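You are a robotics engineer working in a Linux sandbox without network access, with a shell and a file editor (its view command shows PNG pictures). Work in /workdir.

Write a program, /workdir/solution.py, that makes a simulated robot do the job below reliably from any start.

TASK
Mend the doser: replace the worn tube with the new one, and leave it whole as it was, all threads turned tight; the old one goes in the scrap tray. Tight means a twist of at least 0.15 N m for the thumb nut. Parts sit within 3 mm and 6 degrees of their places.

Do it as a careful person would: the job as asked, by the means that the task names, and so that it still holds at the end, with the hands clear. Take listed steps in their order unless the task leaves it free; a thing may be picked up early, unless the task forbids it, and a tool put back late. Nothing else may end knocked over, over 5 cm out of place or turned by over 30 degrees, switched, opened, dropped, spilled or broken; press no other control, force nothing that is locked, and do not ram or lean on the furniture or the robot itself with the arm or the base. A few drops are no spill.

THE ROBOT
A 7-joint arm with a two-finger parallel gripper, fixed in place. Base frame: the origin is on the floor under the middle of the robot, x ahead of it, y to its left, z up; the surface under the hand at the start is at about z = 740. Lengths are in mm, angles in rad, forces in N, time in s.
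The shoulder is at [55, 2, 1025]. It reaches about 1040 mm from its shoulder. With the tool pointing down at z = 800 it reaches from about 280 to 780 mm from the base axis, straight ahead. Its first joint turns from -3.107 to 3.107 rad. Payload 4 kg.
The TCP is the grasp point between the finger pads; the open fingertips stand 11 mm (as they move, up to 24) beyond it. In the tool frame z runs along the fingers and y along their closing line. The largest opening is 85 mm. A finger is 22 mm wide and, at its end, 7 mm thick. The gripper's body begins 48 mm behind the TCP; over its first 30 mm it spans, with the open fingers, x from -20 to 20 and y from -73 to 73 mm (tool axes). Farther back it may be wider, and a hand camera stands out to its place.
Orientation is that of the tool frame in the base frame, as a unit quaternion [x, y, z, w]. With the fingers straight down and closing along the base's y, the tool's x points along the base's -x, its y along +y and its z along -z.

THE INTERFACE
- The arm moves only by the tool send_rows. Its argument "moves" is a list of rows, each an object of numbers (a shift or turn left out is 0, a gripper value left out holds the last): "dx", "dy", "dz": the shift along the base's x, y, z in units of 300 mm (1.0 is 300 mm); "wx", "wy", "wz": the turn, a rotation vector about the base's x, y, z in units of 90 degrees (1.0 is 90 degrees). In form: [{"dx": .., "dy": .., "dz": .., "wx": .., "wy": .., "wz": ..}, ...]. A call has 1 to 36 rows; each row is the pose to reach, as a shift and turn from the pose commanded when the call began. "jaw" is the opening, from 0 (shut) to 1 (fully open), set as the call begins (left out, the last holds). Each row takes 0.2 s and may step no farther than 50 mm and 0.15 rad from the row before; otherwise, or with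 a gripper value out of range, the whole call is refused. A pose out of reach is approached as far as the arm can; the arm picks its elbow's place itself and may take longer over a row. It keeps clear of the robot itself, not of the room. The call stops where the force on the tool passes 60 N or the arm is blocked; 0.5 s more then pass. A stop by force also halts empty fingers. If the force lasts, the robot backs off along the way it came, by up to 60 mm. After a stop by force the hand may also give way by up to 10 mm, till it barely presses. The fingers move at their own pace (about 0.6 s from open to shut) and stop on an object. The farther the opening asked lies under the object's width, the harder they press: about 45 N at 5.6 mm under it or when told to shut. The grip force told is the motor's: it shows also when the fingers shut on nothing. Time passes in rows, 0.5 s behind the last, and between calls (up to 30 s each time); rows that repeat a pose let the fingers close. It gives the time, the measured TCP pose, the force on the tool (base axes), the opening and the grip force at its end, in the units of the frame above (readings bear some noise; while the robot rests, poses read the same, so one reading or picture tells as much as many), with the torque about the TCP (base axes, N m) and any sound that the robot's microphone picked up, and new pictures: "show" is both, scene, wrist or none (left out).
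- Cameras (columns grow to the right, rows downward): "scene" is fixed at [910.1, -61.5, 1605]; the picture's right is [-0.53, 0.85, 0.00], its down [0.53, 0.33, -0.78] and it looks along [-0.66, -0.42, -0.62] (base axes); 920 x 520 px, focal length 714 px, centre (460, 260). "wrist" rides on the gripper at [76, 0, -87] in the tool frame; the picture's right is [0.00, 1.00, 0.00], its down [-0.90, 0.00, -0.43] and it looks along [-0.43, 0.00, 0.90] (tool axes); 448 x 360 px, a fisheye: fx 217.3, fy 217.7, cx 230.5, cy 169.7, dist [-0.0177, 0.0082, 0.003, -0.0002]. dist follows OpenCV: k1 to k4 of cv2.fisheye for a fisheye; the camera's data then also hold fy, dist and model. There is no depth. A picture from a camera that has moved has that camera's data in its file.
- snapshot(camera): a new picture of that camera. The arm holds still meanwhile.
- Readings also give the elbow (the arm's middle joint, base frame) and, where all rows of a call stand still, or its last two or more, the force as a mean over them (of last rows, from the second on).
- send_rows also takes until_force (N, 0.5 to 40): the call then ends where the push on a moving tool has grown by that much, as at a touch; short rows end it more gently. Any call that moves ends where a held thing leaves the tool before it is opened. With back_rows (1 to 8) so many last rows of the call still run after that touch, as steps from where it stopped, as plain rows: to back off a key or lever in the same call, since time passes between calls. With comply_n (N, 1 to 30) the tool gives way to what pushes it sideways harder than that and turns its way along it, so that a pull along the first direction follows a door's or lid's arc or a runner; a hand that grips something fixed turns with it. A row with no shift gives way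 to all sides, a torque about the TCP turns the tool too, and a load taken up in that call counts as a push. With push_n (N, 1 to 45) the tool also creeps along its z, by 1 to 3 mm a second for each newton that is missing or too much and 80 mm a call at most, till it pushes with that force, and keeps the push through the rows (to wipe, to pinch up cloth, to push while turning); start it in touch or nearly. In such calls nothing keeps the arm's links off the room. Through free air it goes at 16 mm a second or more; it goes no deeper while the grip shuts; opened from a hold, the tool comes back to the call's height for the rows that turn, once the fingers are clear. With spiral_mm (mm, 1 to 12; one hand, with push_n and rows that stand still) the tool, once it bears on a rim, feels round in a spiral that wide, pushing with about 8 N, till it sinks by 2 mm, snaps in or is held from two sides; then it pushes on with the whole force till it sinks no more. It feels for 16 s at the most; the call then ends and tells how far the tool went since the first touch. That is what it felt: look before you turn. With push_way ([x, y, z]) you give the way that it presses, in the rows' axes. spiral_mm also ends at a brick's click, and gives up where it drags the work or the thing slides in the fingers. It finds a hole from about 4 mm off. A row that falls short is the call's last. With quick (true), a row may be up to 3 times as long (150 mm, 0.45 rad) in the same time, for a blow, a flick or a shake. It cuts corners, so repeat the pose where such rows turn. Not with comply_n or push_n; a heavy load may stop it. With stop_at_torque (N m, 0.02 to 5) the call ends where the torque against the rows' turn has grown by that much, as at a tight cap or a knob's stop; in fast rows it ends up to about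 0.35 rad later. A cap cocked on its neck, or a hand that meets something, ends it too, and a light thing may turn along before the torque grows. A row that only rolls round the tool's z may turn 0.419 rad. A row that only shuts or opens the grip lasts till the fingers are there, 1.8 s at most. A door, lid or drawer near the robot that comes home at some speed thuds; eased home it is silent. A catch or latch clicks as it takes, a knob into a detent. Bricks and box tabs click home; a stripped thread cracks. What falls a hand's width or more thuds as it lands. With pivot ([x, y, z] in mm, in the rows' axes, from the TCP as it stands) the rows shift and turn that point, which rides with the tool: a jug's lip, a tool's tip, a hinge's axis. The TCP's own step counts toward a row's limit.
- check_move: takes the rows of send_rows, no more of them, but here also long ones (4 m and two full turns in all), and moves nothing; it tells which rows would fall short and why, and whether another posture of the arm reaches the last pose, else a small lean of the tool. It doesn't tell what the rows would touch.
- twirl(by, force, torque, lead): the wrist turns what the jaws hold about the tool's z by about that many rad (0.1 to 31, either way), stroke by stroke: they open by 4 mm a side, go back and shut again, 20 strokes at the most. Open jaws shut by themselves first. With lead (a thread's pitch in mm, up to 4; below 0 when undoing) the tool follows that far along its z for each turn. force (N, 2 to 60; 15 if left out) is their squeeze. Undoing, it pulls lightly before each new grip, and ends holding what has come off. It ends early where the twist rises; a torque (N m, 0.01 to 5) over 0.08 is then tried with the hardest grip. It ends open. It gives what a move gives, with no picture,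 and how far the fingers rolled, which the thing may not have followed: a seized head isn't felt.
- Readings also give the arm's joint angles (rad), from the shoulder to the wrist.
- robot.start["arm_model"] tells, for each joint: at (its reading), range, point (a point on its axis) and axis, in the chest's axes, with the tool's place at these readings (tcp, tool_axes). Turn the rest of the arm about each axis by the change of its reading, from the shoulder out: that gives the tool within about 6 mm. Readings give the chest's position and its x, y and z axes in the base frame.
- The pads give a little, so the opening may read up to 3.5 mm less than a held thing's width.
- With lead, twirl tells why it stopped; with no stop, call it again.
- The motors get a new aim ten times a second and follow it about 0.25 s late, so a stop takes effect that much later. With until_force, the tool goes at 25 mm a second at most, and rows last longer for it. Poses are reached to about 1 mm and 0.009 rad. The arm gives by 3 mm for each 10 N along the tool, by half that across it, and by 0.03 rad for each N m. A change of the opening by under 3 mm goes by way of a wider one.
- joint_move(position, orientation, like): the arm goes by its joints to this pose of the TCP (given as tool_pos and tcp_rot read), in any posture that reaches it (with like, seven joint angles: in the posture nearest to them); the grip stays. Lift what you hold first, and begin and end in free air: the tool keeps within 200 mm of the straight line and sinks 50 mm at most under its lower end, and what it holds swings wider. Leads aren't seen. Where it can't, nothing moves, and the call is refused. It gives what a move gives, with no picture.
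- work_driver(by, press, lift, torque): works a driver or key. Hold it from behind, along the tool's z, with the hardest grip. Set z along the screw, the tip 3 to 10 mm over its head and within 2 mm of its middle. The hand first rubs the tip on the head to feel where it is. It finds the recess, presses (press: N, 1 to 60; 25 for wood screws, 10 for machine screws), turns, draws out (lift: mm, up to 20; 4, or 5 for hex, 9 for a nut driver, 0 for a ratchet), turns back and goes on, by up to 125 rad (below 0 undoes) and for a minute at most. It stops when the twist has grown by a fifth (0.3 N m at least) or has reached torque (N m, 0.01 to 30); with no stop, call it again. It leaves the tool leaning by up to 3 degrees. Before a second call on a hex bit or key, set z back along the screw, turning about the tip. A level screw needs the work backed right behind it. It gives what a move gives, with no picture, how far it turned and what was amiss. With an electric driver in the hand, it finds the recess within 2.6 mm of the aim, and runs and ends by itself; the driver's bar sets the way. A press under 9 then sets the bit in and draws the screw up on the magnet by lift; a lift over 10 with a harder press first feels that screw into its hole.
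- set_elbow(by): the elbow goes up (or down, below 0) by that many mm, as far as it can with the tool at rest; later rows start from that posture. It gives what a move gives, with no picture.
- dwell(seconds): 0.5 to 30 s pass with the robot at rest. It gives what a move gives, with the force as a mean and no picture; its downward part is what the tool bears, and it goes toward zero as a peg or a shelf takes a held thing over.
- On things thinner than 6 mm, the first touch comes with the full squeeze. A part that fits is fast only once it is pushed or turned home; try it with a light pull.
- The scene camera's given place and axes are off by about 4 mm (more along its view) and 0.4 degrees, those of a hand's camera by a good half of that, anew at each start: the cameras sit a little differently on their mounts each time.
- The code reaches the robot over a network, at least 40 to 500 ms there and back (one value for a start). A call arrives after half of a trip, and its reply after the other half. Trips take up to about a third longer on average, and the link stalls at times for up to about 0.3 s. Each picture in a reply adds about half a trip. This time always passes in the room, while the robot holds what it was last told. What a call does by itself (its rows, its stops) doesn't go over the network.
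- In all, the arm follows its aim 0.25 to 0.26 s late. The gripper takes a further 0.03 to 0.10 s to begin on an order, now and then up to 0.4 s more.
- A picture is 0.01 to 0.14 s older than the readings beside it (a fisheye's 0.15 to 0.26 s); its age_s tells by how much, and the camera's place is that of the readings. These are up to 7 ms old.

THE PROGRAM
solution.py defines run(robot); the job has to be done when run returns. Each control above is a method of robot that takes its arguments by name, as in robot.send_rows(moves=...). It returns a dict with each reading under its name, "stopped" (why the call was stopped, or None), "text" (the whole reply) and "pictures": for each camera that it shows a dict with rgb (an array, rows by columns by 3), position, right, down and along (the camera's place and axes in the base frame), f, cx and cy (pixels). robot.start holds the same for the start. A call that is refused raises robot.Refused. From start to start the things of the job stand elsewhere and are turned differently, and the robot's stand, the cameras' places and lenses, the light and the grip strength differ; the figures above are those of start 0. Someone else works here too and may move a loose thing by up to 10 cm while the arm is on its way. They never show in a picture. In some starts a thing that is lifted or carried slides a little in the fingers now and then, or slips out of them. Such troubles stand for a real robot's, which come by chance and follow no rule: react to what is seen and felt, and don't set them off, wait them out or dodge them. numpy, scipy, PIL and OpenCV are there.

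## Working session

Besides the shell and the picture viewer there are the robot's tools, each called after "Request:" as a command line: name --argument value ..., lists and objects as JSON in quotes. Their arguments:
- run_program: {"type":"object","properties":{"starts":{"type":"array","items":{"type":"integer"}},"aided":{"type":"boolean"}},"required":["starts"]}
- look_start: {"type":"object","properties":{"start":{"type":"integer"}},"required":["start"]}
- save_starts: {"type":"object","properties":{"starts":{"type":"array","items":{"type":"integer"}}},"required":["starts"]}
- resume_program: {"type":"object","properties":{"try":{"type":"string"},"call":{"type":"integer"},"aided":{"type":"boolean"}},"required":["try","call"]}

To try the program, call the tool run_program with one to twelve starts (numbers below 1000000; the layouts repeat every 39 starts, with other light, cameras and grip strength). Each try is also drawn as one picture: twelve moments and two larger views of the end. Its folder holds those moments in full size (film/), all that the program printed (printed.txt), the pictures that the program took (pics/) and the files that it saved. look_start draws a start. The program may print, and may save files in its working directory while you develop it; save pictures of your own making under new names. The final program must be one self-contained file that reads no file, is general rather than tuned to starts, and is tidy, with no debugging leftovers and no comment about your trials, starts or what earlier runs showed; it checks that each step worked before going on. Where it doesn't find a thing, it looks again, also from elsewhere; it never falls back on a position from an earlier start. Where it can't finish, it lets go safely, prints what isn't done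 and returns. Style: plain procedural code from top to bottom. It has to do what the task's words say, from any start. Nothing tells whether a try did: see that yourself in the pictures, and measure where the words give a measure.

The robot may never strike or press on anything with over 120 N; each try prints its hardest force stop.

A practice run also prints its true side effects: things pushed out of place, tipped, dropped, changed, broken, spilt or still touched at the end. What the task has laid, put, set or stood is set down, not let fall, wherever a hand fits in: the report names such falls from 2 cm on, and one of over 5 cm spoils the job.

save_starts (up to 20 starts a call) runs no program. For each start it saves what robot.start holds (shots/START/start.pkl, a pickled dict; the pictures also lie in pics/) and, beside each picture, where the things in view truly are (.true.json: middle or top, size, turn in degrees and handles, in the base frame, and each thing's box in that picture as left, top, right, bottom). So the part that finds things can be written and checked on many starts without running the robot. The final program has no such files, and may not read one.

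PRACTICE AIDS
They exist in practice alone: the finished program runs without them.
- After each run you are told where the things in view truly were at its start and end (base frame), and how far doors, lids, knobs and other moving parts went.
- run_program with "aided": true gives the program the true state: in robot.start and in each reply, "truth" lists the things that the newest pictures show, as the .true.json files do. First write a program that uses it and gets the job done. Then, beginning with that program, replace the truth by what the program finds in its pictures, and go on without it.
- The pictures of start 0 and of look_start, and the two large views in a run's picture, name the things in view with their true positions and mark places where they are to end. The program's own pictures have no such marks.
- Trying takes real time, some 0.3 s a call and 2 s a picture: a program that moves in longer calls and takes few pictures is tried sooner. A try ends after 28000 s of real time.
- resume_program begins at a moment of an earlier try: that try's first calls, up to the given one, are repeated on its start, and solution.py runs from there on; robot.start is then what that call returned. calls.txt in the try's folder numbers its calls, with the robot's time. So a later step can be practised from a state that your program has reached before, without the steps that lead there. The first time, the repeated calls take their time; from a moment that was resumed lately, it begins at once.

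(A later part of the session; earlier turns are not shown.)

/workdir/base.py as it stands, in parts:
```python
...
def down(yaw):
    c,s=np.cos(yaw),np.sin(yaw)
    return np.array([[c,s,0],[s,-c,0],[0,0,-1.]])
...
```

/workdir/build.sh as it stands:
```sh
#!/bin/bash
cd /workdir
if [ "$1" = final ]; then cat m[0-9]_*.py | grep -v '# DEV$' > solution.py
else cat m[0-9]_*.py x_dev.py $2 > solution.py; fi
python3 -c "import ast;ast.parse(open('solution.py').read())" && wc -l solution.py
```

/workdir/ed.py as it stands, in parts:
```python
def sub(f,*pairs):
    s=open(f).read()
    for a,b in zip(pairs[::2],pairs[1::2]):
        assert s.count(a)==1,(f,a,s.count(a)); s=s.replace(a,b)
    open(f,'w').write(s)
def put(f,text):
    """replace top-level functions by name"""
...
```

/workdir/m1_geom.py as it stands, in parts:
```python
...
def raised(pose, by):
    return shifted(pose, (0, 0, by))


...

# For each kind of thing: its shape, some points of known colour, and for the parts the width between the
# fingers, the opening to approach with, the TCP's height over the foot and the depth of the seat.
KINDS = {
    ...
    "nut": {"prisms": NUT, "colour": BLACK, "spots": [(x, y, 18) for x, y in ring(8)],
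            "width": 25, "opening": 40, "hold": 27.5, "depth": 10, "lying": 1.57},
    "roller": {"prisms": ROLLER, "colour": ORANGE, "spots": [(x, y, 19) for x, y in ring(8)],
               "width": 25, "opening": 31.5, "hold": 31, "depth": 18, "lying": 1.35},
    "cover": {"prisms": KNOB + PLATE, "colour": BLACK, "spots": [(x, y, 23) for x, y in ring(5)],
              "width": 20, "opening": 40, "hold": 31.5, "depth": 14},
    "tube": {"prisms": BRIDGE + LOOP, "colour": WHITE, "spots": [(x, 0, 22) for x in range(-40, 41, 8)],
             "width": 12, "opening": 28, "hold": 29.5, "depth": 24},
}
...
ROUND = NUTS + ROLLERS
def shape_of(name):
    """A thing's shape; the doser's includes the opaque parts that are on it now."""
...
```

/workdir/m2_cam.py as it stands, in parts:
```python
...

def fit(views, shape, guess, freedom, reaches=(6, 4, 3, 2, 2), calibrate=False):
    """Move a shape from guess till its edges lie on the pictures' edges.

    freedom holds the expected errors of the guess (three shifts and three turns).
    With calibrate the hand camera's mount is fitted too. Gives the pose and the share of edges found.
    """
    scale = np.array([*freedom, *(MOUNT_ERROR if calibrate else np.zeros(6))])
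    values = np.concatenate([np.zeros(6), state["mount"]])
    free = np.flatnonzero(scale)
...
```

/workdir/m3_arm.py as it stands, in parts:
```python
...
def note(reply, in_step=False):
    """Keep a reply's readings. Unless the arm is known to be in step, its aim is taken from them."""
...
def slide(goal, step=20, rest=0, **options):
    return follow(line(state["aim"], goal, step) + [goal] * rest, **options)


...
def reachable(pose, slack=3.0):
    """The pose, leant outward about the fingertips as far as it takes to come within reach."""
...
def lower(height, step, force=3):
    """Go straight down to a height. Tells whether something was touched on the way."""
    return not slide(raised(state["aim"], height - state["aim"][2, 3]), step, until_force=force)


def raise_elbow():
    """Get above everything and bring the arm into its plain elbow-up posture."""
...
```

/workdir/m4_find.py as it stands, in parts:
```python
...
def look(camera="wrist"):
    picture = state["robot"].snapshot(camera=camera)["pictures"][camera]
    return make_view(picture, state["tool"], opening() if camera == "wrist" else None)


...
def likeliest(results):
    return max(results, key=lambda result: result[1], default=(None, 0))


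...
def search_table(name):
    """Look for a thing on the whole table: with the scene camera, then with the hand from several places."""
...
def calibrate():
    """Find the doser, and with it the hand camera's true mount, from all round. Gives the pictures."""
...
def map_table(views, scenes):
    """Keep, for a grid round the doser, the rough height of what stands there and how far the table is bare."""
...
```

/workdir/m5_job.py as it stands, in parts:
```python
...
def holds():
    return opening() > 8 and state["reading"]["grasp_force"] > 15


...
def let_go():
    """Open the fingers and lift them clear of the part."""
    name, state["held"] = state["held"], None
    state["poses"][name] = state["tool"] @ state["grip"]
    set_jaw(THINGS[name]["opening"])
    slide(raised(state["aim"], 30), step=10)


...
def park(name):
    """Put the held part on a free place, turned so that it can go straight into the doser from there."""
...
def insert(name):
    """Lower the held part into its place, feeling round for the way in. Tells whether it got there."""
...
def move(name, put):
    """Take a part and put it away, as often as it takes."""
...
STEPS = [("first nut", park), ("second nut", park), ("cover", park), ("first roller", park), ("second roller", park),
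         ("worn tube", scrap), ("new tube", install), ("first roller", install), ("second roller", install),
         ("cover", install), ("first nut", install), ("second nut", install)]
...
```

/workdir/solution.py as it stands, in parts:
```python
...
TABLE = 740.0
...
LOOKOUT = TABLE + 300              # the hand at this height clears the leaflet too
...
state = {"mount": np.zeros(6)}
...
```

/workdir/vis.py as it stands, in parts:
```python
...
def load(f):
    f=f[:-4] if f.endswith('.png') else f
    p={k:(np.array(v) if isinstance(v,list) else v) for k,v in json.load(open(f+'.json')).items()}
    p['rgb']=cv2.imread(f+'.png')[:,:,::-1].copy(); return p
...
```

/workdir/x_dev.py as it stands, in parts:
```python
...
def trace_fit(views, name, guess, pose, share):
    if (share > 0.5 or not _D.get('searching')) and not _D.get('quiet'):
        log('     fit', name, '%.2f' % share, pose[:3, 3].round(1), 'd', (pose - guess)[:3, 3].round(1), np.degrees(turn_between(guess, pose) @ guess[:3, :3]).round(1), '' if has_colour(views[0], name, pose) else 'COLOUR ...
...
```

```bash
cd /workdir && cat m5_job.py; cat x_dev.py
```

```text
# ---------------------------------------------------------------- handling parts


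def easiest(tools):
    return min(tools, key=lambda tool: abs(wrist_turn(tool)))


def grasps(name, pose):
    """The two tool poses from which a part at this pose can go into or out of the doser."""
    across = np.pi / 2 if name == "cover" else 0
    return [pose @ downward((0, 0, THINGS[name]["hold"]), across + half) for half in (0, np.pi)]


def toppled(name):
    return name in ROUND and tilt_of(state["poses"][name]) > 0.6


def toward(pose):
    """The bearing to which a pose's z axis leans."""
    return np.arctan2(pose[1, 2], pose[0, 2])


def round_grasp(name):
    """The grasp on a loose nut or roller, however it lies, that keeps the hand clearest of other things."""
    pose = state["poses"][name]
    tips = place(pose, (0, 0, 13))
    tips[2] = underside(name, pose) + (5 if toppled(name) else THINGS[name]["hold"] - fingertip(25))
    yaws = bearing(tips) + np.linspace(-2, 2, 11)
    if abs(pose[2, 2]) < np.cos(0.25):
        yaws = toward(pose) + np.array([0, np.pi])
    tops, points = skyline(name, 2), hand_points(THINGS[name]["opening"])
    options = []
    for yaw, pitch, aside in itertools.product(yaws, (0, -0.25, 0.25, -0.5, 0.5), (0, -5, 5)):
        tool = downward(tips + UP * 9 * abs(pitch), yaw) @ frame((aside, 0, 0), (0, pitch, 0))
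        tool = tool @ frame((0, 0, -fingertip(25)))
        failures = sum(np.linalg.norm(turn_between(tool, other)) < 0.45 for other in state["blocked"])
        options.append((tool, -np.sqrt(overlap(tops, place(reachable(tool), points)).sum()) - 16 * abs(pitch)
                        - 0.6 * abs(aside) - 0.6 * wrist_turn(tool) ** 2 - 12 * failures))
    return likeliest(options)[0]


def slanting_grasp(name):
    """The grasp from which a toppled part can be turned a quarter turn toward upright."""
    pose = state["poses"][name]
    pads = place(pose, (0, 0, 14))
    pads[2] = TABLE + (15.5 if name in ROLLERS and tilt_of(pose) > 2.3 else 12.5)
    tool = easiest([downward(pads + UP * 20, toward(pose) + half) for half in (0, np.pi)])
    return turned(tool, np.cross(UP, heading(toward(pose))) * min(tilt_of(pose), np.pi / 2) / 2, pads)


def best_grasp(name):
    """The grasp that leaves the wrist room for what follows."""
    if name in ROUND and name not in state["fitted"]:
        return round_grasp(name)
    pose = seat_of(name) if name in state["fitted"] else state["poses"][name]
    if name in NUTS:
        return downward(pose[:3, 3] + UP * THINGS[name]["hold"], bearing(pose[:3, 3]) - NUT_STROKE)
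    options = grasps(name, pose)
    through = [tool for tool, later in zip(options, grasps(name, seat_of(name)))
               if max(abs(wrist_turn(tool)), abs(wrist_turn(later))) < WRIST_RANGE]
    return easiest(through or options)


def approach(name, hover):
    """Go to hover() till a picture from there shows the thing where it was expected. Gives the picture."""
    width = opening()
    for _ in range(6):
        known = state["poses"][name]
        if not travel(hover()):
            return None
        view = look()
        if not see(view, name):
            find_again(name)
            if not state["held"]:
                set_jaw(width)
        elif np.abs(place(known, corners(name)) - place(state["poses"][name], corners(name))).max() < 10:
            return view
    raise RuntimeError(f"the {name} can't be made out from near by")


def holds():
    return opening() > 8 and state["reading"]["grasp_force"] > 15


def take_hold(name, ideal):
    """Note how a part sits in the shut fingers: they square it up, but it keeps its lean along them."""
    pads = frame((0, 0, 16))
    miss = np.linalg.inv(state["tool"] @ pads) @ ideal @ pads
    kept = frame(miss[:3, 3] * (1, 0, 1), turn_between(np.eye(4), miss) * (0, 1, 0))
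    state["held"] = name
    state["grip"] = pads @ kept @ np.linalg.inv(ideal @ pads) @ state["poses"][name]


def check_grip(view, freedom=(0.4, 0.4, 4)):
    """Measure the held part's pose in the fingers; it may have slid down. Tells whether it shows there."""
    name = state["held"]
    turns = (0, 0, 0) if name in ROUND else (0.03, 0.03, 0.06)
    pose, share = likeliest(confirm([view], name, raised(view["tool"] @ state["grip"], -slid), freedom + turns)
                            for slid in (0, 5))
    if share > 0.45:
        state["grip"] = np.linalg.inv(view["tool"]) @ pose
    return share > 0.45


def let_go():
    """Open the fingers and lift them clear of the part."""
    name, state["held"] = state["held"], None
    state["poses"][name] = state["tool"] @ state["grip"]
    set_jaw(THINGS[name]["opening"])
    slide(raised(state["aim"], 30), step=10)


def reach_for(name, grasp):
    """Bring the open fingers round a part. Gives the grasp aimed at, or None if something was in the way."""
    def hover():
        tool = grasp(name)
        depth = 0 if fitted else overlap(skyline(name, 2), place(reachable(tool), hand_points(opening()))).max()
        return raised(tool, max(36, depth + 5))

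    fitted = name in state["fitted"]
    set_jaw(THINGS[name]["opening"])
    view = approach("doser" if fitted else name, hover)
    ideal = grasp(name)
    if fitted:
        pose, share = confirm([view], name, seat_of(name), (1, 1, 3 * (name in NUTS), 0, 0, 0))
        state["poses"][name] = pose if share > 0.5 and name != "cover" else seat_of(name)
        ideal = shifted(ideal, (state["poses"][name] - seat_of(name))[:3, 3])
    goal, start = reachable(ideal, slack=6), state["aim"]
    if start[2, 3] < goal[2, 3] + 40 or slide(raised(goal, 21), step=3, until_force=3):
        settle(raised(goal, 21))
        lower(goal[2, 3], step=2)
    if state["tool"][2, 3] < goal[2, 3] + 3.5:
        return ideal
    state["blocked"].append(ideal)
    slide(raised(state["aim"], start[2, 3] - state["aim"][2, 3]), step=10)
    return None


def twirl(**options):
    return note(state["robot"].twirl(force=30, **options))["stopped"]


def pick(name, grasp=best_grasp):
    """Take a part from the doser or from where it lies. Tells whether it is held."""
    ideal = reach_for(name, grasp)
    if ideal is None:
        return False
    set_jaw(0)
    take_hold(name, ideal)
    if holds() and name in NUTS and name in state["fitted"]:
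        for _ in range(6):
            if twirl(by=-31, lead=-PITCH):
                break
    if not holds():
        set_jaw(THINGS[name]["opening"])
        state["held"] = None
        return False
    check_grip(look(), (2, 2, 0.3))
    state["fitted"].discard(name)
    state["blocked"] = []
    slide(raised(state["aim"], THINGS[name]["depth"] + 4), step=4, until_force=12)
    return not lost()


def lost():
    """Tells whether the held part has left the fingers; if so, it is looked for."""
    if holds():
        return False
    name, state["held"] = state["held"], None
    state["poses"][name] = state["tool"] @ state["grip"]
    find_again(name)
    return True


def set_down(pose, height=CARRY):
    """Carry the held part at a height and stand it at a pose, by feel. Tells whether it was seen there afterwards."""
    name = state["held"]
    goal = reachable(pose @ np.linalg.inv(state["grip"]), slack=5)
    if travel(raised(goal, height - lowest(goal)), height):
        check_grip(look())
        goal = raised(goal, underside(name, pose) - lowest(goal))
        slide(raised(goal, 12), step=5, until_force=3)
        for _ in range(2):
            if holds() and state["tool"][2, 3] > goal[2, 3] + 2:
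                lower(goal[2, 3] - 6, step=1)
    if lost():
        return False
    if state["tool"][2, 3] > goal[2, 3] + 11:
        state["taken"].append(footprint(name, pose))
        return False
    let_go()
    state["poses"][name] = pose
    return see(look(), name)


def park(name):
    """Put the held part on a free place, turned so that it can go straight into the doser from there."""
    spots = free_spots(name)
    if not spots:
        raise RuntimeError(f"there is no room to put the {name} down")
    tool = level(spots[0]) @ np.linalg.inv(state["grip"])
    sideways = THINGS[name]["kind"] == "tube" or tool[2, 2] > -np.cos(0.1)
    pose = level(spots[0], bearing(spots[0]) + np.copysign(1.5 * sideways, wrist_turn(state["tool"])) - untilted(tool)[0])
    return set_down(shifted(pose, spots[0] - on_table(footprint(name, pose)[0])))


def turning_place(name):
    """A free place, and a direction across the arm in which the hand has room to lean both ways."""
    tops, points = skyline(name, 16), hand_points(THINGS[name]["opening"])
    leant = np.vstack([place(frame(turn=(0, pitch, 0)), points - UP * 20) for pitch in (-0.8, -0.4, 0.4, 0.8)])
    options = []
    for rank, spot in enumerate(free_spots(name)[:2400:8]):
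        for way in bearing(spot) + np.copysign((1.2, 1.55, 1.9), wrist_turn(state["tool"])):
            depth = overlap(tops, place(downward(spot + UP * 14, way), leant)).sum()
            reach = max(overreach(downward(spot, way) @ frame(turn=(0, pitch, 0))) for pitch in (-0.9, 0.9))
            options.append(((spot, way), -depth - 0.01 * rank - 100 * max(reach + 15, 0)))
    if not options:
        raise RuntimeError(f"there is no room to turn the {name} over")
    return likeliest(options)[0]


def stand_up(name):
    """Lay a toppled part on a free place, and turn it upright there by quarter turns."""
    spot, way = turning_place(name)
    tilts = [np.pi - 0.01, THINGS[name]["lying"], 0]
    if tilt_of(state["poses"][name]) < 2.3:
        tilts.pop(0)
    poses = [stood(name, spot, tilts[0], way + half) @ frame(turn=UP * spin)
             for half in (0, np.pi) for spin in np.radians(np.arange(0, 360, 5))]
    upright = downward(spot, way) @ state["grip"]
    if set_down(min(poses, key=lambda pose: np.linalg.norm(turn_between(pose, upright)))):
        for tilt in tilts[1:]:
            if not pick(name, slanting_grasp):
                return
            pose = state["poses"][name]
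            pose = turned(pose, np.cross(heading(toward(pose)), UP) * (tilt_of(pose) - tilt))
            if not set_down(raised(pose, TABLE - underside(name, pose)), TABLE + 30):
                return


def scrap_pose():
    """The pose inside the scrap tray at which the held tube is easiest to reach."""
    def effort(option):
        tool = inside(*option) @ np.linalg.inv(state["grip"])
        turn = abs(wrist_turn(tool))
        return (max(overreach(tool), -10) + 0.3 * np.hypot(*option[:2]) + 12 * (option[2] % 2)
                + 3 * turn + 300 * max(turn - WRIST_RANGE, 0))

    def inside(x, y, quarters):
        return state["poses"]["scrap tray"] @ level((x, y, 4), quarters * np.pi / 2) @ frame((0, -40, 0))

    return inside(*min(((x, y, quarters) for quarters in range(4) for y in (-18, 0, 18)
                        for x in ((0,) if quarters % 2 else (-10, 0, 10))), key=effort))


def scrap(name):
    view = approach("scrap tray", lambda: raised(scrap_pose() @ np.linalg.inv(state["grip"]), CARRY - TABLE))
    return not lost() and view is not None and set_down(scrap_pose())


def seated_tool(name):
    """The tool's pose when the held part sits in its place."""
    seat, ungrip = seat_of(name), np.linalg.inv(state["grip"])
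    if name in ROUND:
        yaw = bearing(seat[:3, 3]) + NUT_STROKE if name in NUTS else yaw_of(easiest(grasps(name, seat)))
        seat = turned(seat, UP * (yaw - yaw_of(seat @ ungrip)))
    return seat @ ungrip


def insert(name):
    """Lower the held part into its place, feeling round for the way in. Tells whether it got there."""
    depth = THINGS[name]["depth"]
    for attempt in range(12):
        if attempt % 3 == 0:
            view = approach("doser", lambda: raised(seated_tool(name), depth + 14))
            if view is None or not holds() or not check_grip(view):
                return False
        goal = reachable(seated_tool(name), slack=4)
        home = goal[2, 3] + (THREAD if name in NUTS else 0)
        settle(shifted(goal, heading(2.4 * attempt) * 0.7 * np.sqrt(attempt) + UP * (depth + 4)))
        for force in (3, 6, 10):
            if holds() and state["tool"][2, 3] > home + 1.5:
                lower(home - 4, step=1, force=force)
        log("INSERT", name, attempt, round(state["tool"][2, 3] - home, 1))  # DEV
        if not holds() or state["tool"][2, 3] < home + 2:
            return holds()
        slide(raised(state["aim"], goal[2, 3] + depth + 4 - state["aim"][2, 3]), step=5)
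    return False


def tighten():
    """Run the held nut down its thread. Tells whether it then withstands a slow test twist."""
    for _ in range(6):
        if twirl(by=31, lead=PITCH, torque=TIGHT):
            set_jaw(0)
            axis = state["aim"][:3, 2]
            gave = follow([turned(state["aim"], axis * 0.006 * k) for k in range(1, 37)], stop_at_torque=0.8 * TIGHT)
            log("TWIST", state["reading"]["torque"])  # DEV
            if not gave:
                return True
    return False


def is_seated(view, name):
    """Whether a picture shows a part in its place on the doser."""
    seat = seat_of(name)
    pose, share = confirm([view], name, seat, (1, 1, 3, 0, 0, 0 if name in ROUND else 0.03))
    return share > 0.5 and np.linalg.norm((pose - seat)[:3, 3]) < 2.5


def awkward(name):
    """Whether a part is held so that it had better be set down and taken anew."""
    tool = seated_tool(name)
    lean = np.pi - tilt_of(tool)
    if name in ROUND:
        return lean > 0.07 or np.linalg.norm(state["grip"][:2, 3]) > 3
    if abs(wrist_turn(tool)) > WRIST_RANGE + 0.1 or overreach(tool) > 10 and lean > 0.03:
        return True
    return lean > 0.2 and len(free_spots(name, least=0)) > 0


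def install(name):
    """Put the held part in its place on the doser. Tells whether it sits there."""
    if awkward(name) or not insert(name):
        if not lost():
            park(name)
        return False
    tight = name not in NUTS or tighten()
    let_go()
    state["fitted"].add(name)
    view = look()
    return tight and see(view, "doser") and is_seated(view, name)


def move(name, put):
    """Take a part and put it away, as often as it takes."""
    for _ in range(12):
        if state["held"] or pick(name):
            if toppled(name):
                stand_up(name)
            elif put(name):
                return
    raise RuntimeError(f"the {name} would not go where it belongs")


# ---------------------------------------------------------------- the job


def get_ready(robot):
    points = np.array(robot.start["arm_model"]["point"])
    state.update(robot=robot, shoulder=np.array([*points[0, :2], 0]) + robot.start["chest position"],
                 span=735.0, hand=309.5, mount=np.zeros(6), poses={}, taken=[], held=None,
                 fitted={*ROUND, "cover", "worn tube"})
    note(robot.start)


def look_round():
    raise_elbow()
    first = look("scene")
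    map_table(calibrate(), [first, look("scene")])
    for name in ("new tube", "scrap tray"):
        state["poses"][name] = search_table(name)


STEPS = [("first nut", park), ("second nut", park), ("cover", park), ("first roller", park), ("second roller", park),
         ("worn tube", scrap), ("new tube", install), ("first roller", install), ("second roller", install),
         ("cover", install), ("first nut", install), ("second nut", install)]


def run(robot):
    get_ready(robot)
    look_round()
    for name, put in STEPS:
        move(name, put)
    slide(reachable(raised(state["aim"], 100)))


# ================= development only
import pickle, traceback, time, os
np.set_printoptions(suppress=True, linewidth=200)
_LOG = open('log.txt', 'w')
_D = dict(n=0, shots=[], truth=None, t=0)
RESUME = None
def log(*a): print(*a, file=_LOG, flush=True)
_TN = {'doser': 'rotor', 'scrap tray': 'scrap', 'cover': 'pump cover'}
def _true(name, pose):
    n = 'thumb nut' if name in NUTS else 'roller' if name in ROLLERS else _TN.get(name, name)
    L = [x for x in _D['truth'] or [] if x['name'] == n]
    if not L: return ''
    mid = place(pose, {'nut': (0, 0, 9), 'roller': (0, 0, 9.5), 'cover': (0, 0, 12), 'tube': (0, 40, 10.5), 'doser': (0, 0, 60), 'tray': (0, 0, 4)}[THINGS[name]['kind']])
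    x = min(L, key=lambda x: np.linalg.norm(x.get('centre', x.get('top')) - mid))
    return 'err %s yaw %.1f tilt %s' % ((mid - x.get('centre', x.get('top'))).round(1), 0 if name in ROUND else np.degrees(wrap(yaw_of(pose) - np.radians(x['yaw']))), x.get('tilt'))
def trace_fit(views, name, guess, pose, share):
    if (share > 0.5 or not _D.get('searching')) and not _D.get('quiet'):
        log('     fit', name, '%.2f' % share, pose[:3, 3].round(1), 'd', (pose - guess)[:3, 3].round(1), np.degrees(turn_between(guess, pose) @ guess[:3, :3]).round(1), '' if has_colour(views[0], name, pose) else 'COLOUR %s' % tone_at(views[0], place(pose, THINGS[name]['spots'])).round(2), _true(name, pose))
class _Proxy:
    def __init__(s, r): s.r = r; s.start = r.start; s.Refused = r.Refused
    def __getattr__(s, k):
        def call(**kw):
            r = getattr(s.r, k)(**kw); _D['n'] += 1
            who = '/'.join(f.name for f in traceback.extract_stack()[:-1] if f.filename == __file__ and f.name not in ('run', 'move', 'follow', 'slide', '_run', 'w', '<lambda>', 'call', '<module>'))
            if k == 'snapshot':
                _D['truth'] = r.get('truth')
                _D['shots'].append(dict(n=_D['n'], who=who, pic=r['pictures'][kw['camera']], truth=r.get('truth'), w=opening(), p=state['tool'][:3, 3], R=state['tool'][:3, :3], st=pickle.loads(pickle.dumps({k: state.get(k) for k in ('mount', 'poses', 'fitted', 'held', 'grip')}))))
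                log(_D['n'], who, kw['camera'])
            elif 'tool_pos' in r:
                stop = (r['stopped'] or '').replace("the force on the tool changed by as much as was asked; the commanded pose now lies on the row's line, as far along as the tool got", 'force')
                extra = [l for l in r['text'].split('\n') if l.split(':')[0] not in ('t', 'tool_pos', 'tcp_rot', 'contact_force', 'torque', 'gripper_width', 'grasp_force', 'joint angles', 'elbow', 'chest position', 'chest axes', 'mean force') and not l.startswith(('joints allow', 'stopped'))]
                log(_D['n'], who, 't%.0f' % r['t'], r['tool_pos'], 'F', np.round(r['contact_force']).astype(int), 'w', r['gripper_width'], 'q3 %.1f q7 %.1f' % (r['joint angles'][2], r['joint angles'][6]), stop, extra or '')
            return r
        return call
_search, _move, _run, _fa = search, move, run, find_again
def find_again(name):
    for c in ('wrist', 'scene'):
        look(c); log('   TRUTH', [(x['name'], x['centre'], x['yaw'], x['tilt']) for x in _D['truth'] or [] if name.split()[-1] in x['name']])
    return _fa(name)
def search(*a, **k):
    _D['searching'] = True
    try: return _search(*a, **k)
    finally: _D['searching'] = False
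_bs = best_stance
def best_stance(views, name, point):
    _D['quiet'] = True; pose, share = _bs(views, name, point); _D['quiet'] = False
    log('   STANCE %.2f' % share, pose[:3, 3].round(), 'tilt %.0f' % np.degrees(tilt_of(pose)), _true(name, pose)); return pose, share
def move(name, put):
    index = STEPS.index((name, put)) if (name, put) in STEPS else -1
    log('== STEP', index, name, put.__name__, 'after call', _D['n'])
    pickle.dump((index, {k: v for k, v in state.items() if k not in ('robot', 'reading')}), open('state_%d.pkl' % _D['n'], 'wb'))
    return _move(name, put)
def run(robot):
    t0 = time.time()
    try:
        if RESUME:
            get_ready(_Proxy(robot)); index, saved = pickle.load(open('/workdir/%s/state_%d.pkl' % RESUME, 'rb'))
            state.update(saved); _D['n'] = RESUME[1]
            globals().get('experiment', lambda i: [move(*s) for s in STEPS[i:]])(index)
        else: _run(_Proxy(robot))
    except Exception:
        log(traceback.format_exc()); print(traceback.format_exc()[-300:])
    finally:
        pickle.dump(_D['shots'], open('shots.pkl', 'wb')); log('real', round(time.time() - t0))
```

```bash
cd /workdir && cat dev.py ed.py sm.sh fin.py grips.sh pr.sh r.py; ls runs; python3 -c "
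import pickle,pprint
s=pickle.load(open('shots/0/start.pkl','rb'));pprint.pprint(s['arm_model'])"
```

```text
from vis import *
import os
for f in sorted(glob.glob('m[0-9]_*.py')): exec(compile(open(f).read(),f,'exec'))
def T_of(sh):
    T=np.eye(4);T[:3,:3]=sh['R'];T[:3,3]=sh['p'];return T
def V(sh): return make_view(sh['pic'],T_of(sh),sh['w'] if sh['pic'].get('model') else None)
def tru(L,n): return [x for x in L if x['name']==n]
def overlay(view,items,sc=3,crop=None):
    im=cv2.resize((255*(view['colour']/255)**0.7).astype(np.uint8),None,fx=sc,fy=sc,interpolation=cv2.INTER_CUBIC)
    m=cv2.resize(view['clear'],None,fx=sc,fy=sc,interpolation=cv2.INTER_NEAREST)
    cv2.drawContours(im,cv2.findContours(m,cv2.RETR_LIST,cv2.CHAIN_APPROX_NONE)[0],-1,(0,120,255),1)
    allp=[]
    for shape,pose in items:
        P=visible_edges(shape,place(np.linalg.inv(pose),camera_pose(view)[:3,3]))[0]
        uv=(project(view,place(pose,P))+0.5)*sc-0.5; allp.append(uv)
        for u in uv: cv2.circle(im,tuple(np.round(u*8).astype(int)),6,(0,255,0),-1,cv2.LINE_AA,3)
    if crop:
        p=np.vstack(allp); c=((p.min(0)+p.max(0))/2); im=cv2.getRectSubPix(im,crop,(float(int(c[0])),float(int(c[1]))))
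    return im
np.set_printoptions(suppress=True,linewidth=200)
def true_pose(L,name):
    n={'doser':'rotor','scrap tray':'scrap'}.get(name,name); x=tru(L,n)
    if not x: return None
    x=x[0]; c=x.get('centre',x.get('top')); a=np.radians(x['yaw'])
    if 'tube' in name: return level([*c[:2],c[2]-10.5],a)@frame((0,-40,0))
    return level([*c[:2],740],a)
SPOT={'doser':[[(x,y,50) for x in(-65,65) for y in(-65,-35,45)],[(x,y,74) for x,y in ring(44,end=np.pi)]],'new tube':[[(x,0,22) for x in range(-40,41,8)],[(x,y+58,6) for x,y in ring(35.4,end=np.pi)]],'scrap tray':[[(x,y,10) for x,y in ring(40)]]}
def log(*a,**k): pass
def trace_fit(*a): pass
ALL={'first nut','second nut','cover','first roller','second roller','worn tube'}
state.update(fitted=set(ALL),poses={},taken=[],shoulder=np.array([60,0,1024.7]),span=735.,hand=309.5,held=None)
def S(run): return {s['n']:s for s in pickle.load(open(glob.glob('runs/'+run)[0]+'/shots.pkl','rb'))}
def restore(sh): state.update(pickle.loads(pickle.dumps(sh['st']))); return V(sh)
def gam(v): return (255*(v['colour']/255)**0.7).astype(np.uint8)
def sub(f,*pairs):
    s=open(f).read()
    for a,b in zip(pairs[::2],pairs[1::2]):
        assert s.count(a)==1,(f,a,s.count(a)); s=s.replace(a,b)
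    open(f,'w').write(s)
def put(f,text):
    """replace top-level functions by name"""
    import re
    s=open(f).read()
    for fn in re.split(r'\n\n\n(?=def )',text.strip('\n')):
        name=re.match(r'def (\w+)',fn).group(1)
        m=re.search(r'^def %s\(.*?(?=\n\n\n|\n*\Z)'%name,s,re.S|re.M)
        if m: s=s[:m.start()]+fn+s[m.end():]; at=m.start()+len(fn)
        else: s=s[:at]+'\n\n\n'+fn+s[at:]; at+=3+len(fn)
    open(f,'w').write(s)
#!/bin/bash
# summary of the logs of a batch: ./sm.sh 015
for d in runs/$1_*; do echo "#### $d $(tail -1 $d/log.txt)"; 
awk '/^== STEP/{st=$3} /INSERT/{printf "I%s:%s/%s ",st,$(NF-1),$NF} /TWIST/{printf "T%s ",$NF} /pick\/set_jaw/{n[st]++; if(n[st]>1) printf "\n  REPICK step %s call %s\n",st,$1} /TRUTH|Error|sound|heard/{printf "\n  [%s] %s\n",st,substr($0,1,230)} /stopped/&&!/: force|tighten/{printf "\n  [%s] %s\n",st,substr($0,1,260)} END{print ""}' $d/log.txt | grep -v '^$'; done
import sys,glob,pickle,numpy as np
for d in sorted(glob.glob('runs/%s_*'%sys.argv[1])):
    S=pickle.load(open(d+'/shots.pkl','rb')); last={}; out=[]
    for s in S:
        for x in s['truth'] or []:
            if x['name'] in('doser leaflet','pump barrel','pump spring','blue spares tray','scrap tray','doser'):
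                c=np.array([*x['centre'],x['yaw']])
                if x['name'] not in last: last[x['name']]=c
                if np.abs((c-last[x['name']]+180)%360-180).max()>2: out.append('%s moved %s by call %d %s'%(x['name'],c-last[x['name']],s['n'],s['who'])); last[x['name']]=c
    T=[s for s in S if s['truth'] and any(x['name']=='doser' for x in s['truth'])][-1]['truth']; D=[x for x in T if x['name']=='doser'][0]; a=np.radians(D['yaw']); R=np.array([[np.cos(a),np.sin(a)],[-np.sin(a),np.cos(a)]])
    print(d[5:],' '.join('%s(%d,%d,%d t%d%s)'%(x['name'].split()[-1],*np.round(R@(np.array(x['centre'])-D['centre'])[:2]-(0,9)),x['centre'][2],x['tilt'],' y%d'%((x['yaw']-D['yaw']+180)%360-180) if x['name'] in('rotor','pump cover','new tube') else '') for x in T if x['name'] in('rotor','roller','pump cover','new tube','thumb nut')))
    for o in out: print('    ',o)
#!/bin/bash
# in-hand fits that moved or disagree with the truth
for d in runs/$1_*; do python3 - $d <<'P'
import sys,re,numpy as np
L=open(sys.argv[1]+'/log.txt').read().split('\n'); cur=''
for l in L:
    if not l.startswith('   '): cur=l
    elif ('set_down/look' in cur or 'install/approach/look' in cur or 'install/look' in cur) and 'fit' in l and 'doser' not in l:
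        a=[np.array(x.split(),float) for x in re.findall(r'\[([^\]]*)\]',l)]
        if a[0][2]>770 and (np.abs(a[1]).max()>1.5 or np.abs(a[2]).max()>2.5 or (len(a)>3 and np.abs(a[-1]).max()>2.3) or ('tilt' in l and int(l.split()[-1])>2)): print(sys.argv[1][-8:],cur.split()[0],l.strip())
P
done
#!/bin/bash
cat $(ls -d runs/* | tail -${1:-1} | head -1)/log.txt
RESUME=('runs/013_start0',117)
003_start0
004_start0
005_start0
006_start0
007_start0
007_start1
007_start27
007_start6
008_start44
012_start122
012_start17
012_start20
012_start23
012_start37
012_start47
012_start53
012_start61
012_start71
012_start72
012_start89
012_start9
013_start0
013_start1
013_start2
013_start3
014_start0
015_start199
015_start200
015_start206
015_start212
015_start215
015_start217
015_start218
015_start227
{'at': [-1.93313, 0.1974, 0.03491, 1.50552, -0.00681, 1.43833, -1.17286],
 'axis': [[0.0, 0.0, 1.0],
          [0.9351, -0.3545, 0.0],
          [0.0695, 0.1834, -0.9806],
          [0.9223, -0.3863, -0.0069],
          [0.3838, 0.914, 0.1317],
          [0.922, -0.3871, -0.0002],
          [0.0003, 0.0003, 1.0]],
 'point': [[60.0, 0.0, -128.4],
           [55.0, 1.9, 0.0],
           [34.4, -34.4, 206.3],
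           [25.6, -75.5, 412.5],
           [-48.5, -268.4, 385.1],
           [-89.0, -365.3, 371.1],
           [-88.9, -365.4, 203.7]],
 'range': [[-3.05433, 3.05433],
           [-2.19911, 2.19911],
           [-3.05433, 3.05433],
           [0.03491, 2.53073],
           [-3.05433, 3.05433],
           [-2.04204, 2.04204],
           [-3.05433, 3.05433]],
 'slides': [False, False, False, False, False, False, False],
 'tcp': [-88.9, -365.5, 61.6],
 'tool_axes': [[-1.0, -0.0004, 0.0003],
               [-0.0004, 1.0, -0.0003],
               [-0.0003, -0.0003, -1.0]]}
```

View /workdir/start0/pics/000_scene.png

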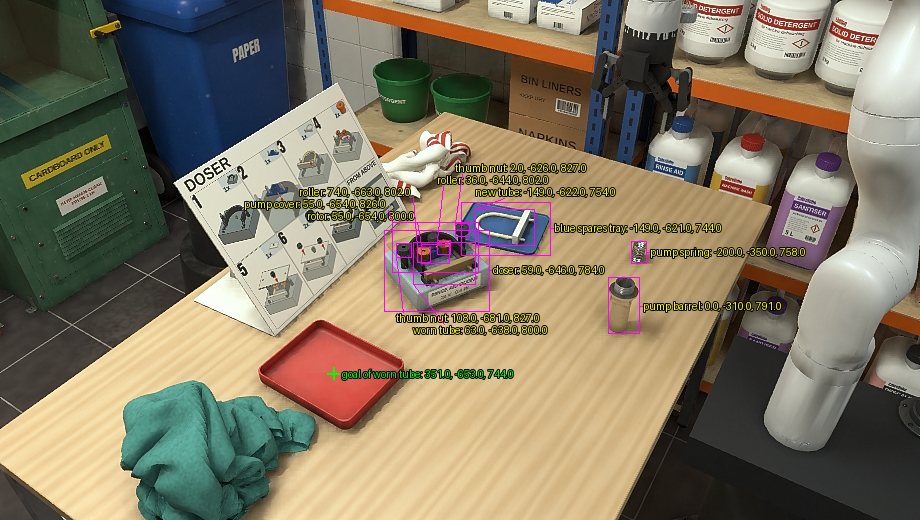

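```bash
cd /workdir && cat > /tmp/e.py <<'EOF'
import sys; sys.path.insert(0,'/workdir')
from ed import *
put('m5_job.py','''
def get_ready(robot):
    model = robot.start["arm_model"]
    base, shoulder, _, elbow, _, wrist, _ = np.array(model["point"])
    state.update(robot=robot, shoulder=np.array([*base[:2], shoulder[2]]) + robot.start["chest position"],
                 span=np.linalg.norm(elbow - shoulder) + np.linalg.norm(wrist - elbow),
                 hand=np.linalg.norm(model["tcp"] - wrist), mount=np.zeros(6), poses={}, taken=[], blocked=[],
                 held=None, fitted={*ROUND, "cover", "worn tube"})
    note(robot.start)


def look_round():
    raise_elbow()
    first = look("scene")
    map_table(calibrate(), [first, look("scene")])
    for name in ("new tube", "scrap tray"):
        state["poses"][name] = search_table(name)


def withdraw():
    """Put down whatever is still held, and take the hand clear."""
    try:
        for _ in range(3):
            if state["held"] and holds():
                park(state["held"])
    except (RuntimeError, state["robot"].Refused) as trouble:
        print(f"While putting down: {trouble}.")
    if state["held"] and holds():
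        lower(TABLE, step=3)
        let_go()
    slide(reachable(raised(state["aim"], max(0, LOOKOUT - state["aim"][2, 3]))))


def run(robot):
    get_ready(robot)
    left = list(STEPS)
    try:
        look_round()
        while left:
            move(*left[0])
            left.pop(0)
    except (RuntimeError, robot.Refused) as trouble:
        print(f"Stopped: {trouble}.")
        print("Not done:", ", ".join(f"{put.__name__} the {name}" for name, put in left) + ".")
    withdraw()
''')
sub('m1_geom.py','''# For each kind of thing: its shape, some points of known colour, and for the parts the width between the
# fingers, the opening to approach with, the TCP's height over the foot and the depth of the seat.''',
'''# For each kind of thing: its shape and some points of known colour. For the parts: the opening to approach
# with, the TCP's height over the foot, the depth of the seat and the tilt of one that lies on its side.''',
'''"width": 25, "opening": 40, "hold": 27.5''','''"opening": 40, "hold": 27.5''',
'''"width": 25, "opening": 31.5''','''"opening": 31.5''',
'''"width": 20, "opening": 40''','''"opening": 40''',
'''"width": 12, "opening": 28''','''"opening": 28''')
EOF
python3 /tmp/e.py; grep -n '"width"' m*.py; tail -60 m5_job.py
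```

```text
        if state["held"] or pick(name):
            if toppled(name):
                stand_up(name)
            elif put(name):
                return
    raise RuntimeError(f"the {name} would not go where it belongs")


# ---------------------------------------------------------------- the job


def get_ready(robot):
    model = robot.start["arm_model"]
    base, shoulder, _, elbow, _, wrist, _ = np.array(model["point"])
    state.update(robot=robot, shoulder=np.array([*base[:2], shoulder[2]]) + robot.start["chest position"],
                 span=np.linalg.norm(elbow - shoulder) + np.linalg.norm(wrist - elbow),
                 hand=np.linalg.norm(model["tcp"] - wrist), mount=np.zeros(6), poses={}, taken=[], blocked=[],
                 held=None, fitted={*ROUND, "cover", "worn tube"})
    note(robot.start)


def look_round():
    raise_elbow()
    first = look("scene")
    map_table(calibrate(), [first, look("scene")])
    for name in ("new tube", "scrap tray"):
        state["poses"][name] = search_table(name)


def withdraw():
    """Put down whatever is still held, and take the hand clear."""
    try:
        for _ in range(3):
            if state["held"] and holds():
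                park(state["held"])
    except (RuntimeError, state["robot"].Refused) as trouble:
        print(f"While putting down: {trouble}.")
    if state["held"] and holds():
        lower(TABLE, step=3)
        let_go()
    slide(reachable(raised(state["aim"], max(0, LOOKOUT - state["aim"][2, 3]))))


STEPS = [("first nut", park), ("second nut", park), ("cover", park), ("first roller", park), ("second roller", park),
         ("worn tube", scrap), ("new tube", install), ("first roller", install), ("second roller", install),
         ("cover", install), ("first nut", install), ("second nut", install)]


def run(robot):
    get_ready(robot)
    left = list(STEPS)
    try:
        look_round()
        while left:
            move(*left[0])
            left.pop(0)
    except (RuntimeError, robot.Refused) as trouble:
        print(f"Stopped: {trouble}.")
        print("Not done:", ", ".join(f"{put.__name__} the {name}" for name, put in left) + ".")
    withdraw()
```

```bash
cd /workdir && cat > /tmp/e.py <<'EOF'
import sys; sys.path.insert(0,'/workdir')
from ed import *
put('m5_job.py','''
def check_grip(view, freedom=(0.4, 0.4, 4)):
    """Measure the held part's pose in the fingers; it may have slid down. Tells whether it shows there."""
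    name, known = state["held"], view["tool"] @ state["grip"]
    turns = (0, 0, 0) if name in ROUND else (0.03, 0.03, 0.06)
    pose, share = likeliest(fit([view], shape_of(name), raised(known, -slid), freedom + turns) for slid in (0, 5))
    trace_fit([view], name, known, pose, share)  # DEV
    if share > 0.45:
        state["grip"] = np.linalg.inv(view["tool"]) @ pose
    return share > 0.45
''')
sub('m2_cam.py','reaches=(6, 4, 3, 2, 2), calibrate','reaches=(5, 3, 2, 2), calibrate')
EOF
python3 /tmp/e.py; ./build.sh dev; python3 -c "print([(n,n%39) for n in (234,267,271,259,246,270,245,243)])"
```

```text
1303 solution.py
[(234, 0), (267, 33), (271, 37), (259, 25), (246, 12), (270, 36), (245, 11), (243, 9)]
```

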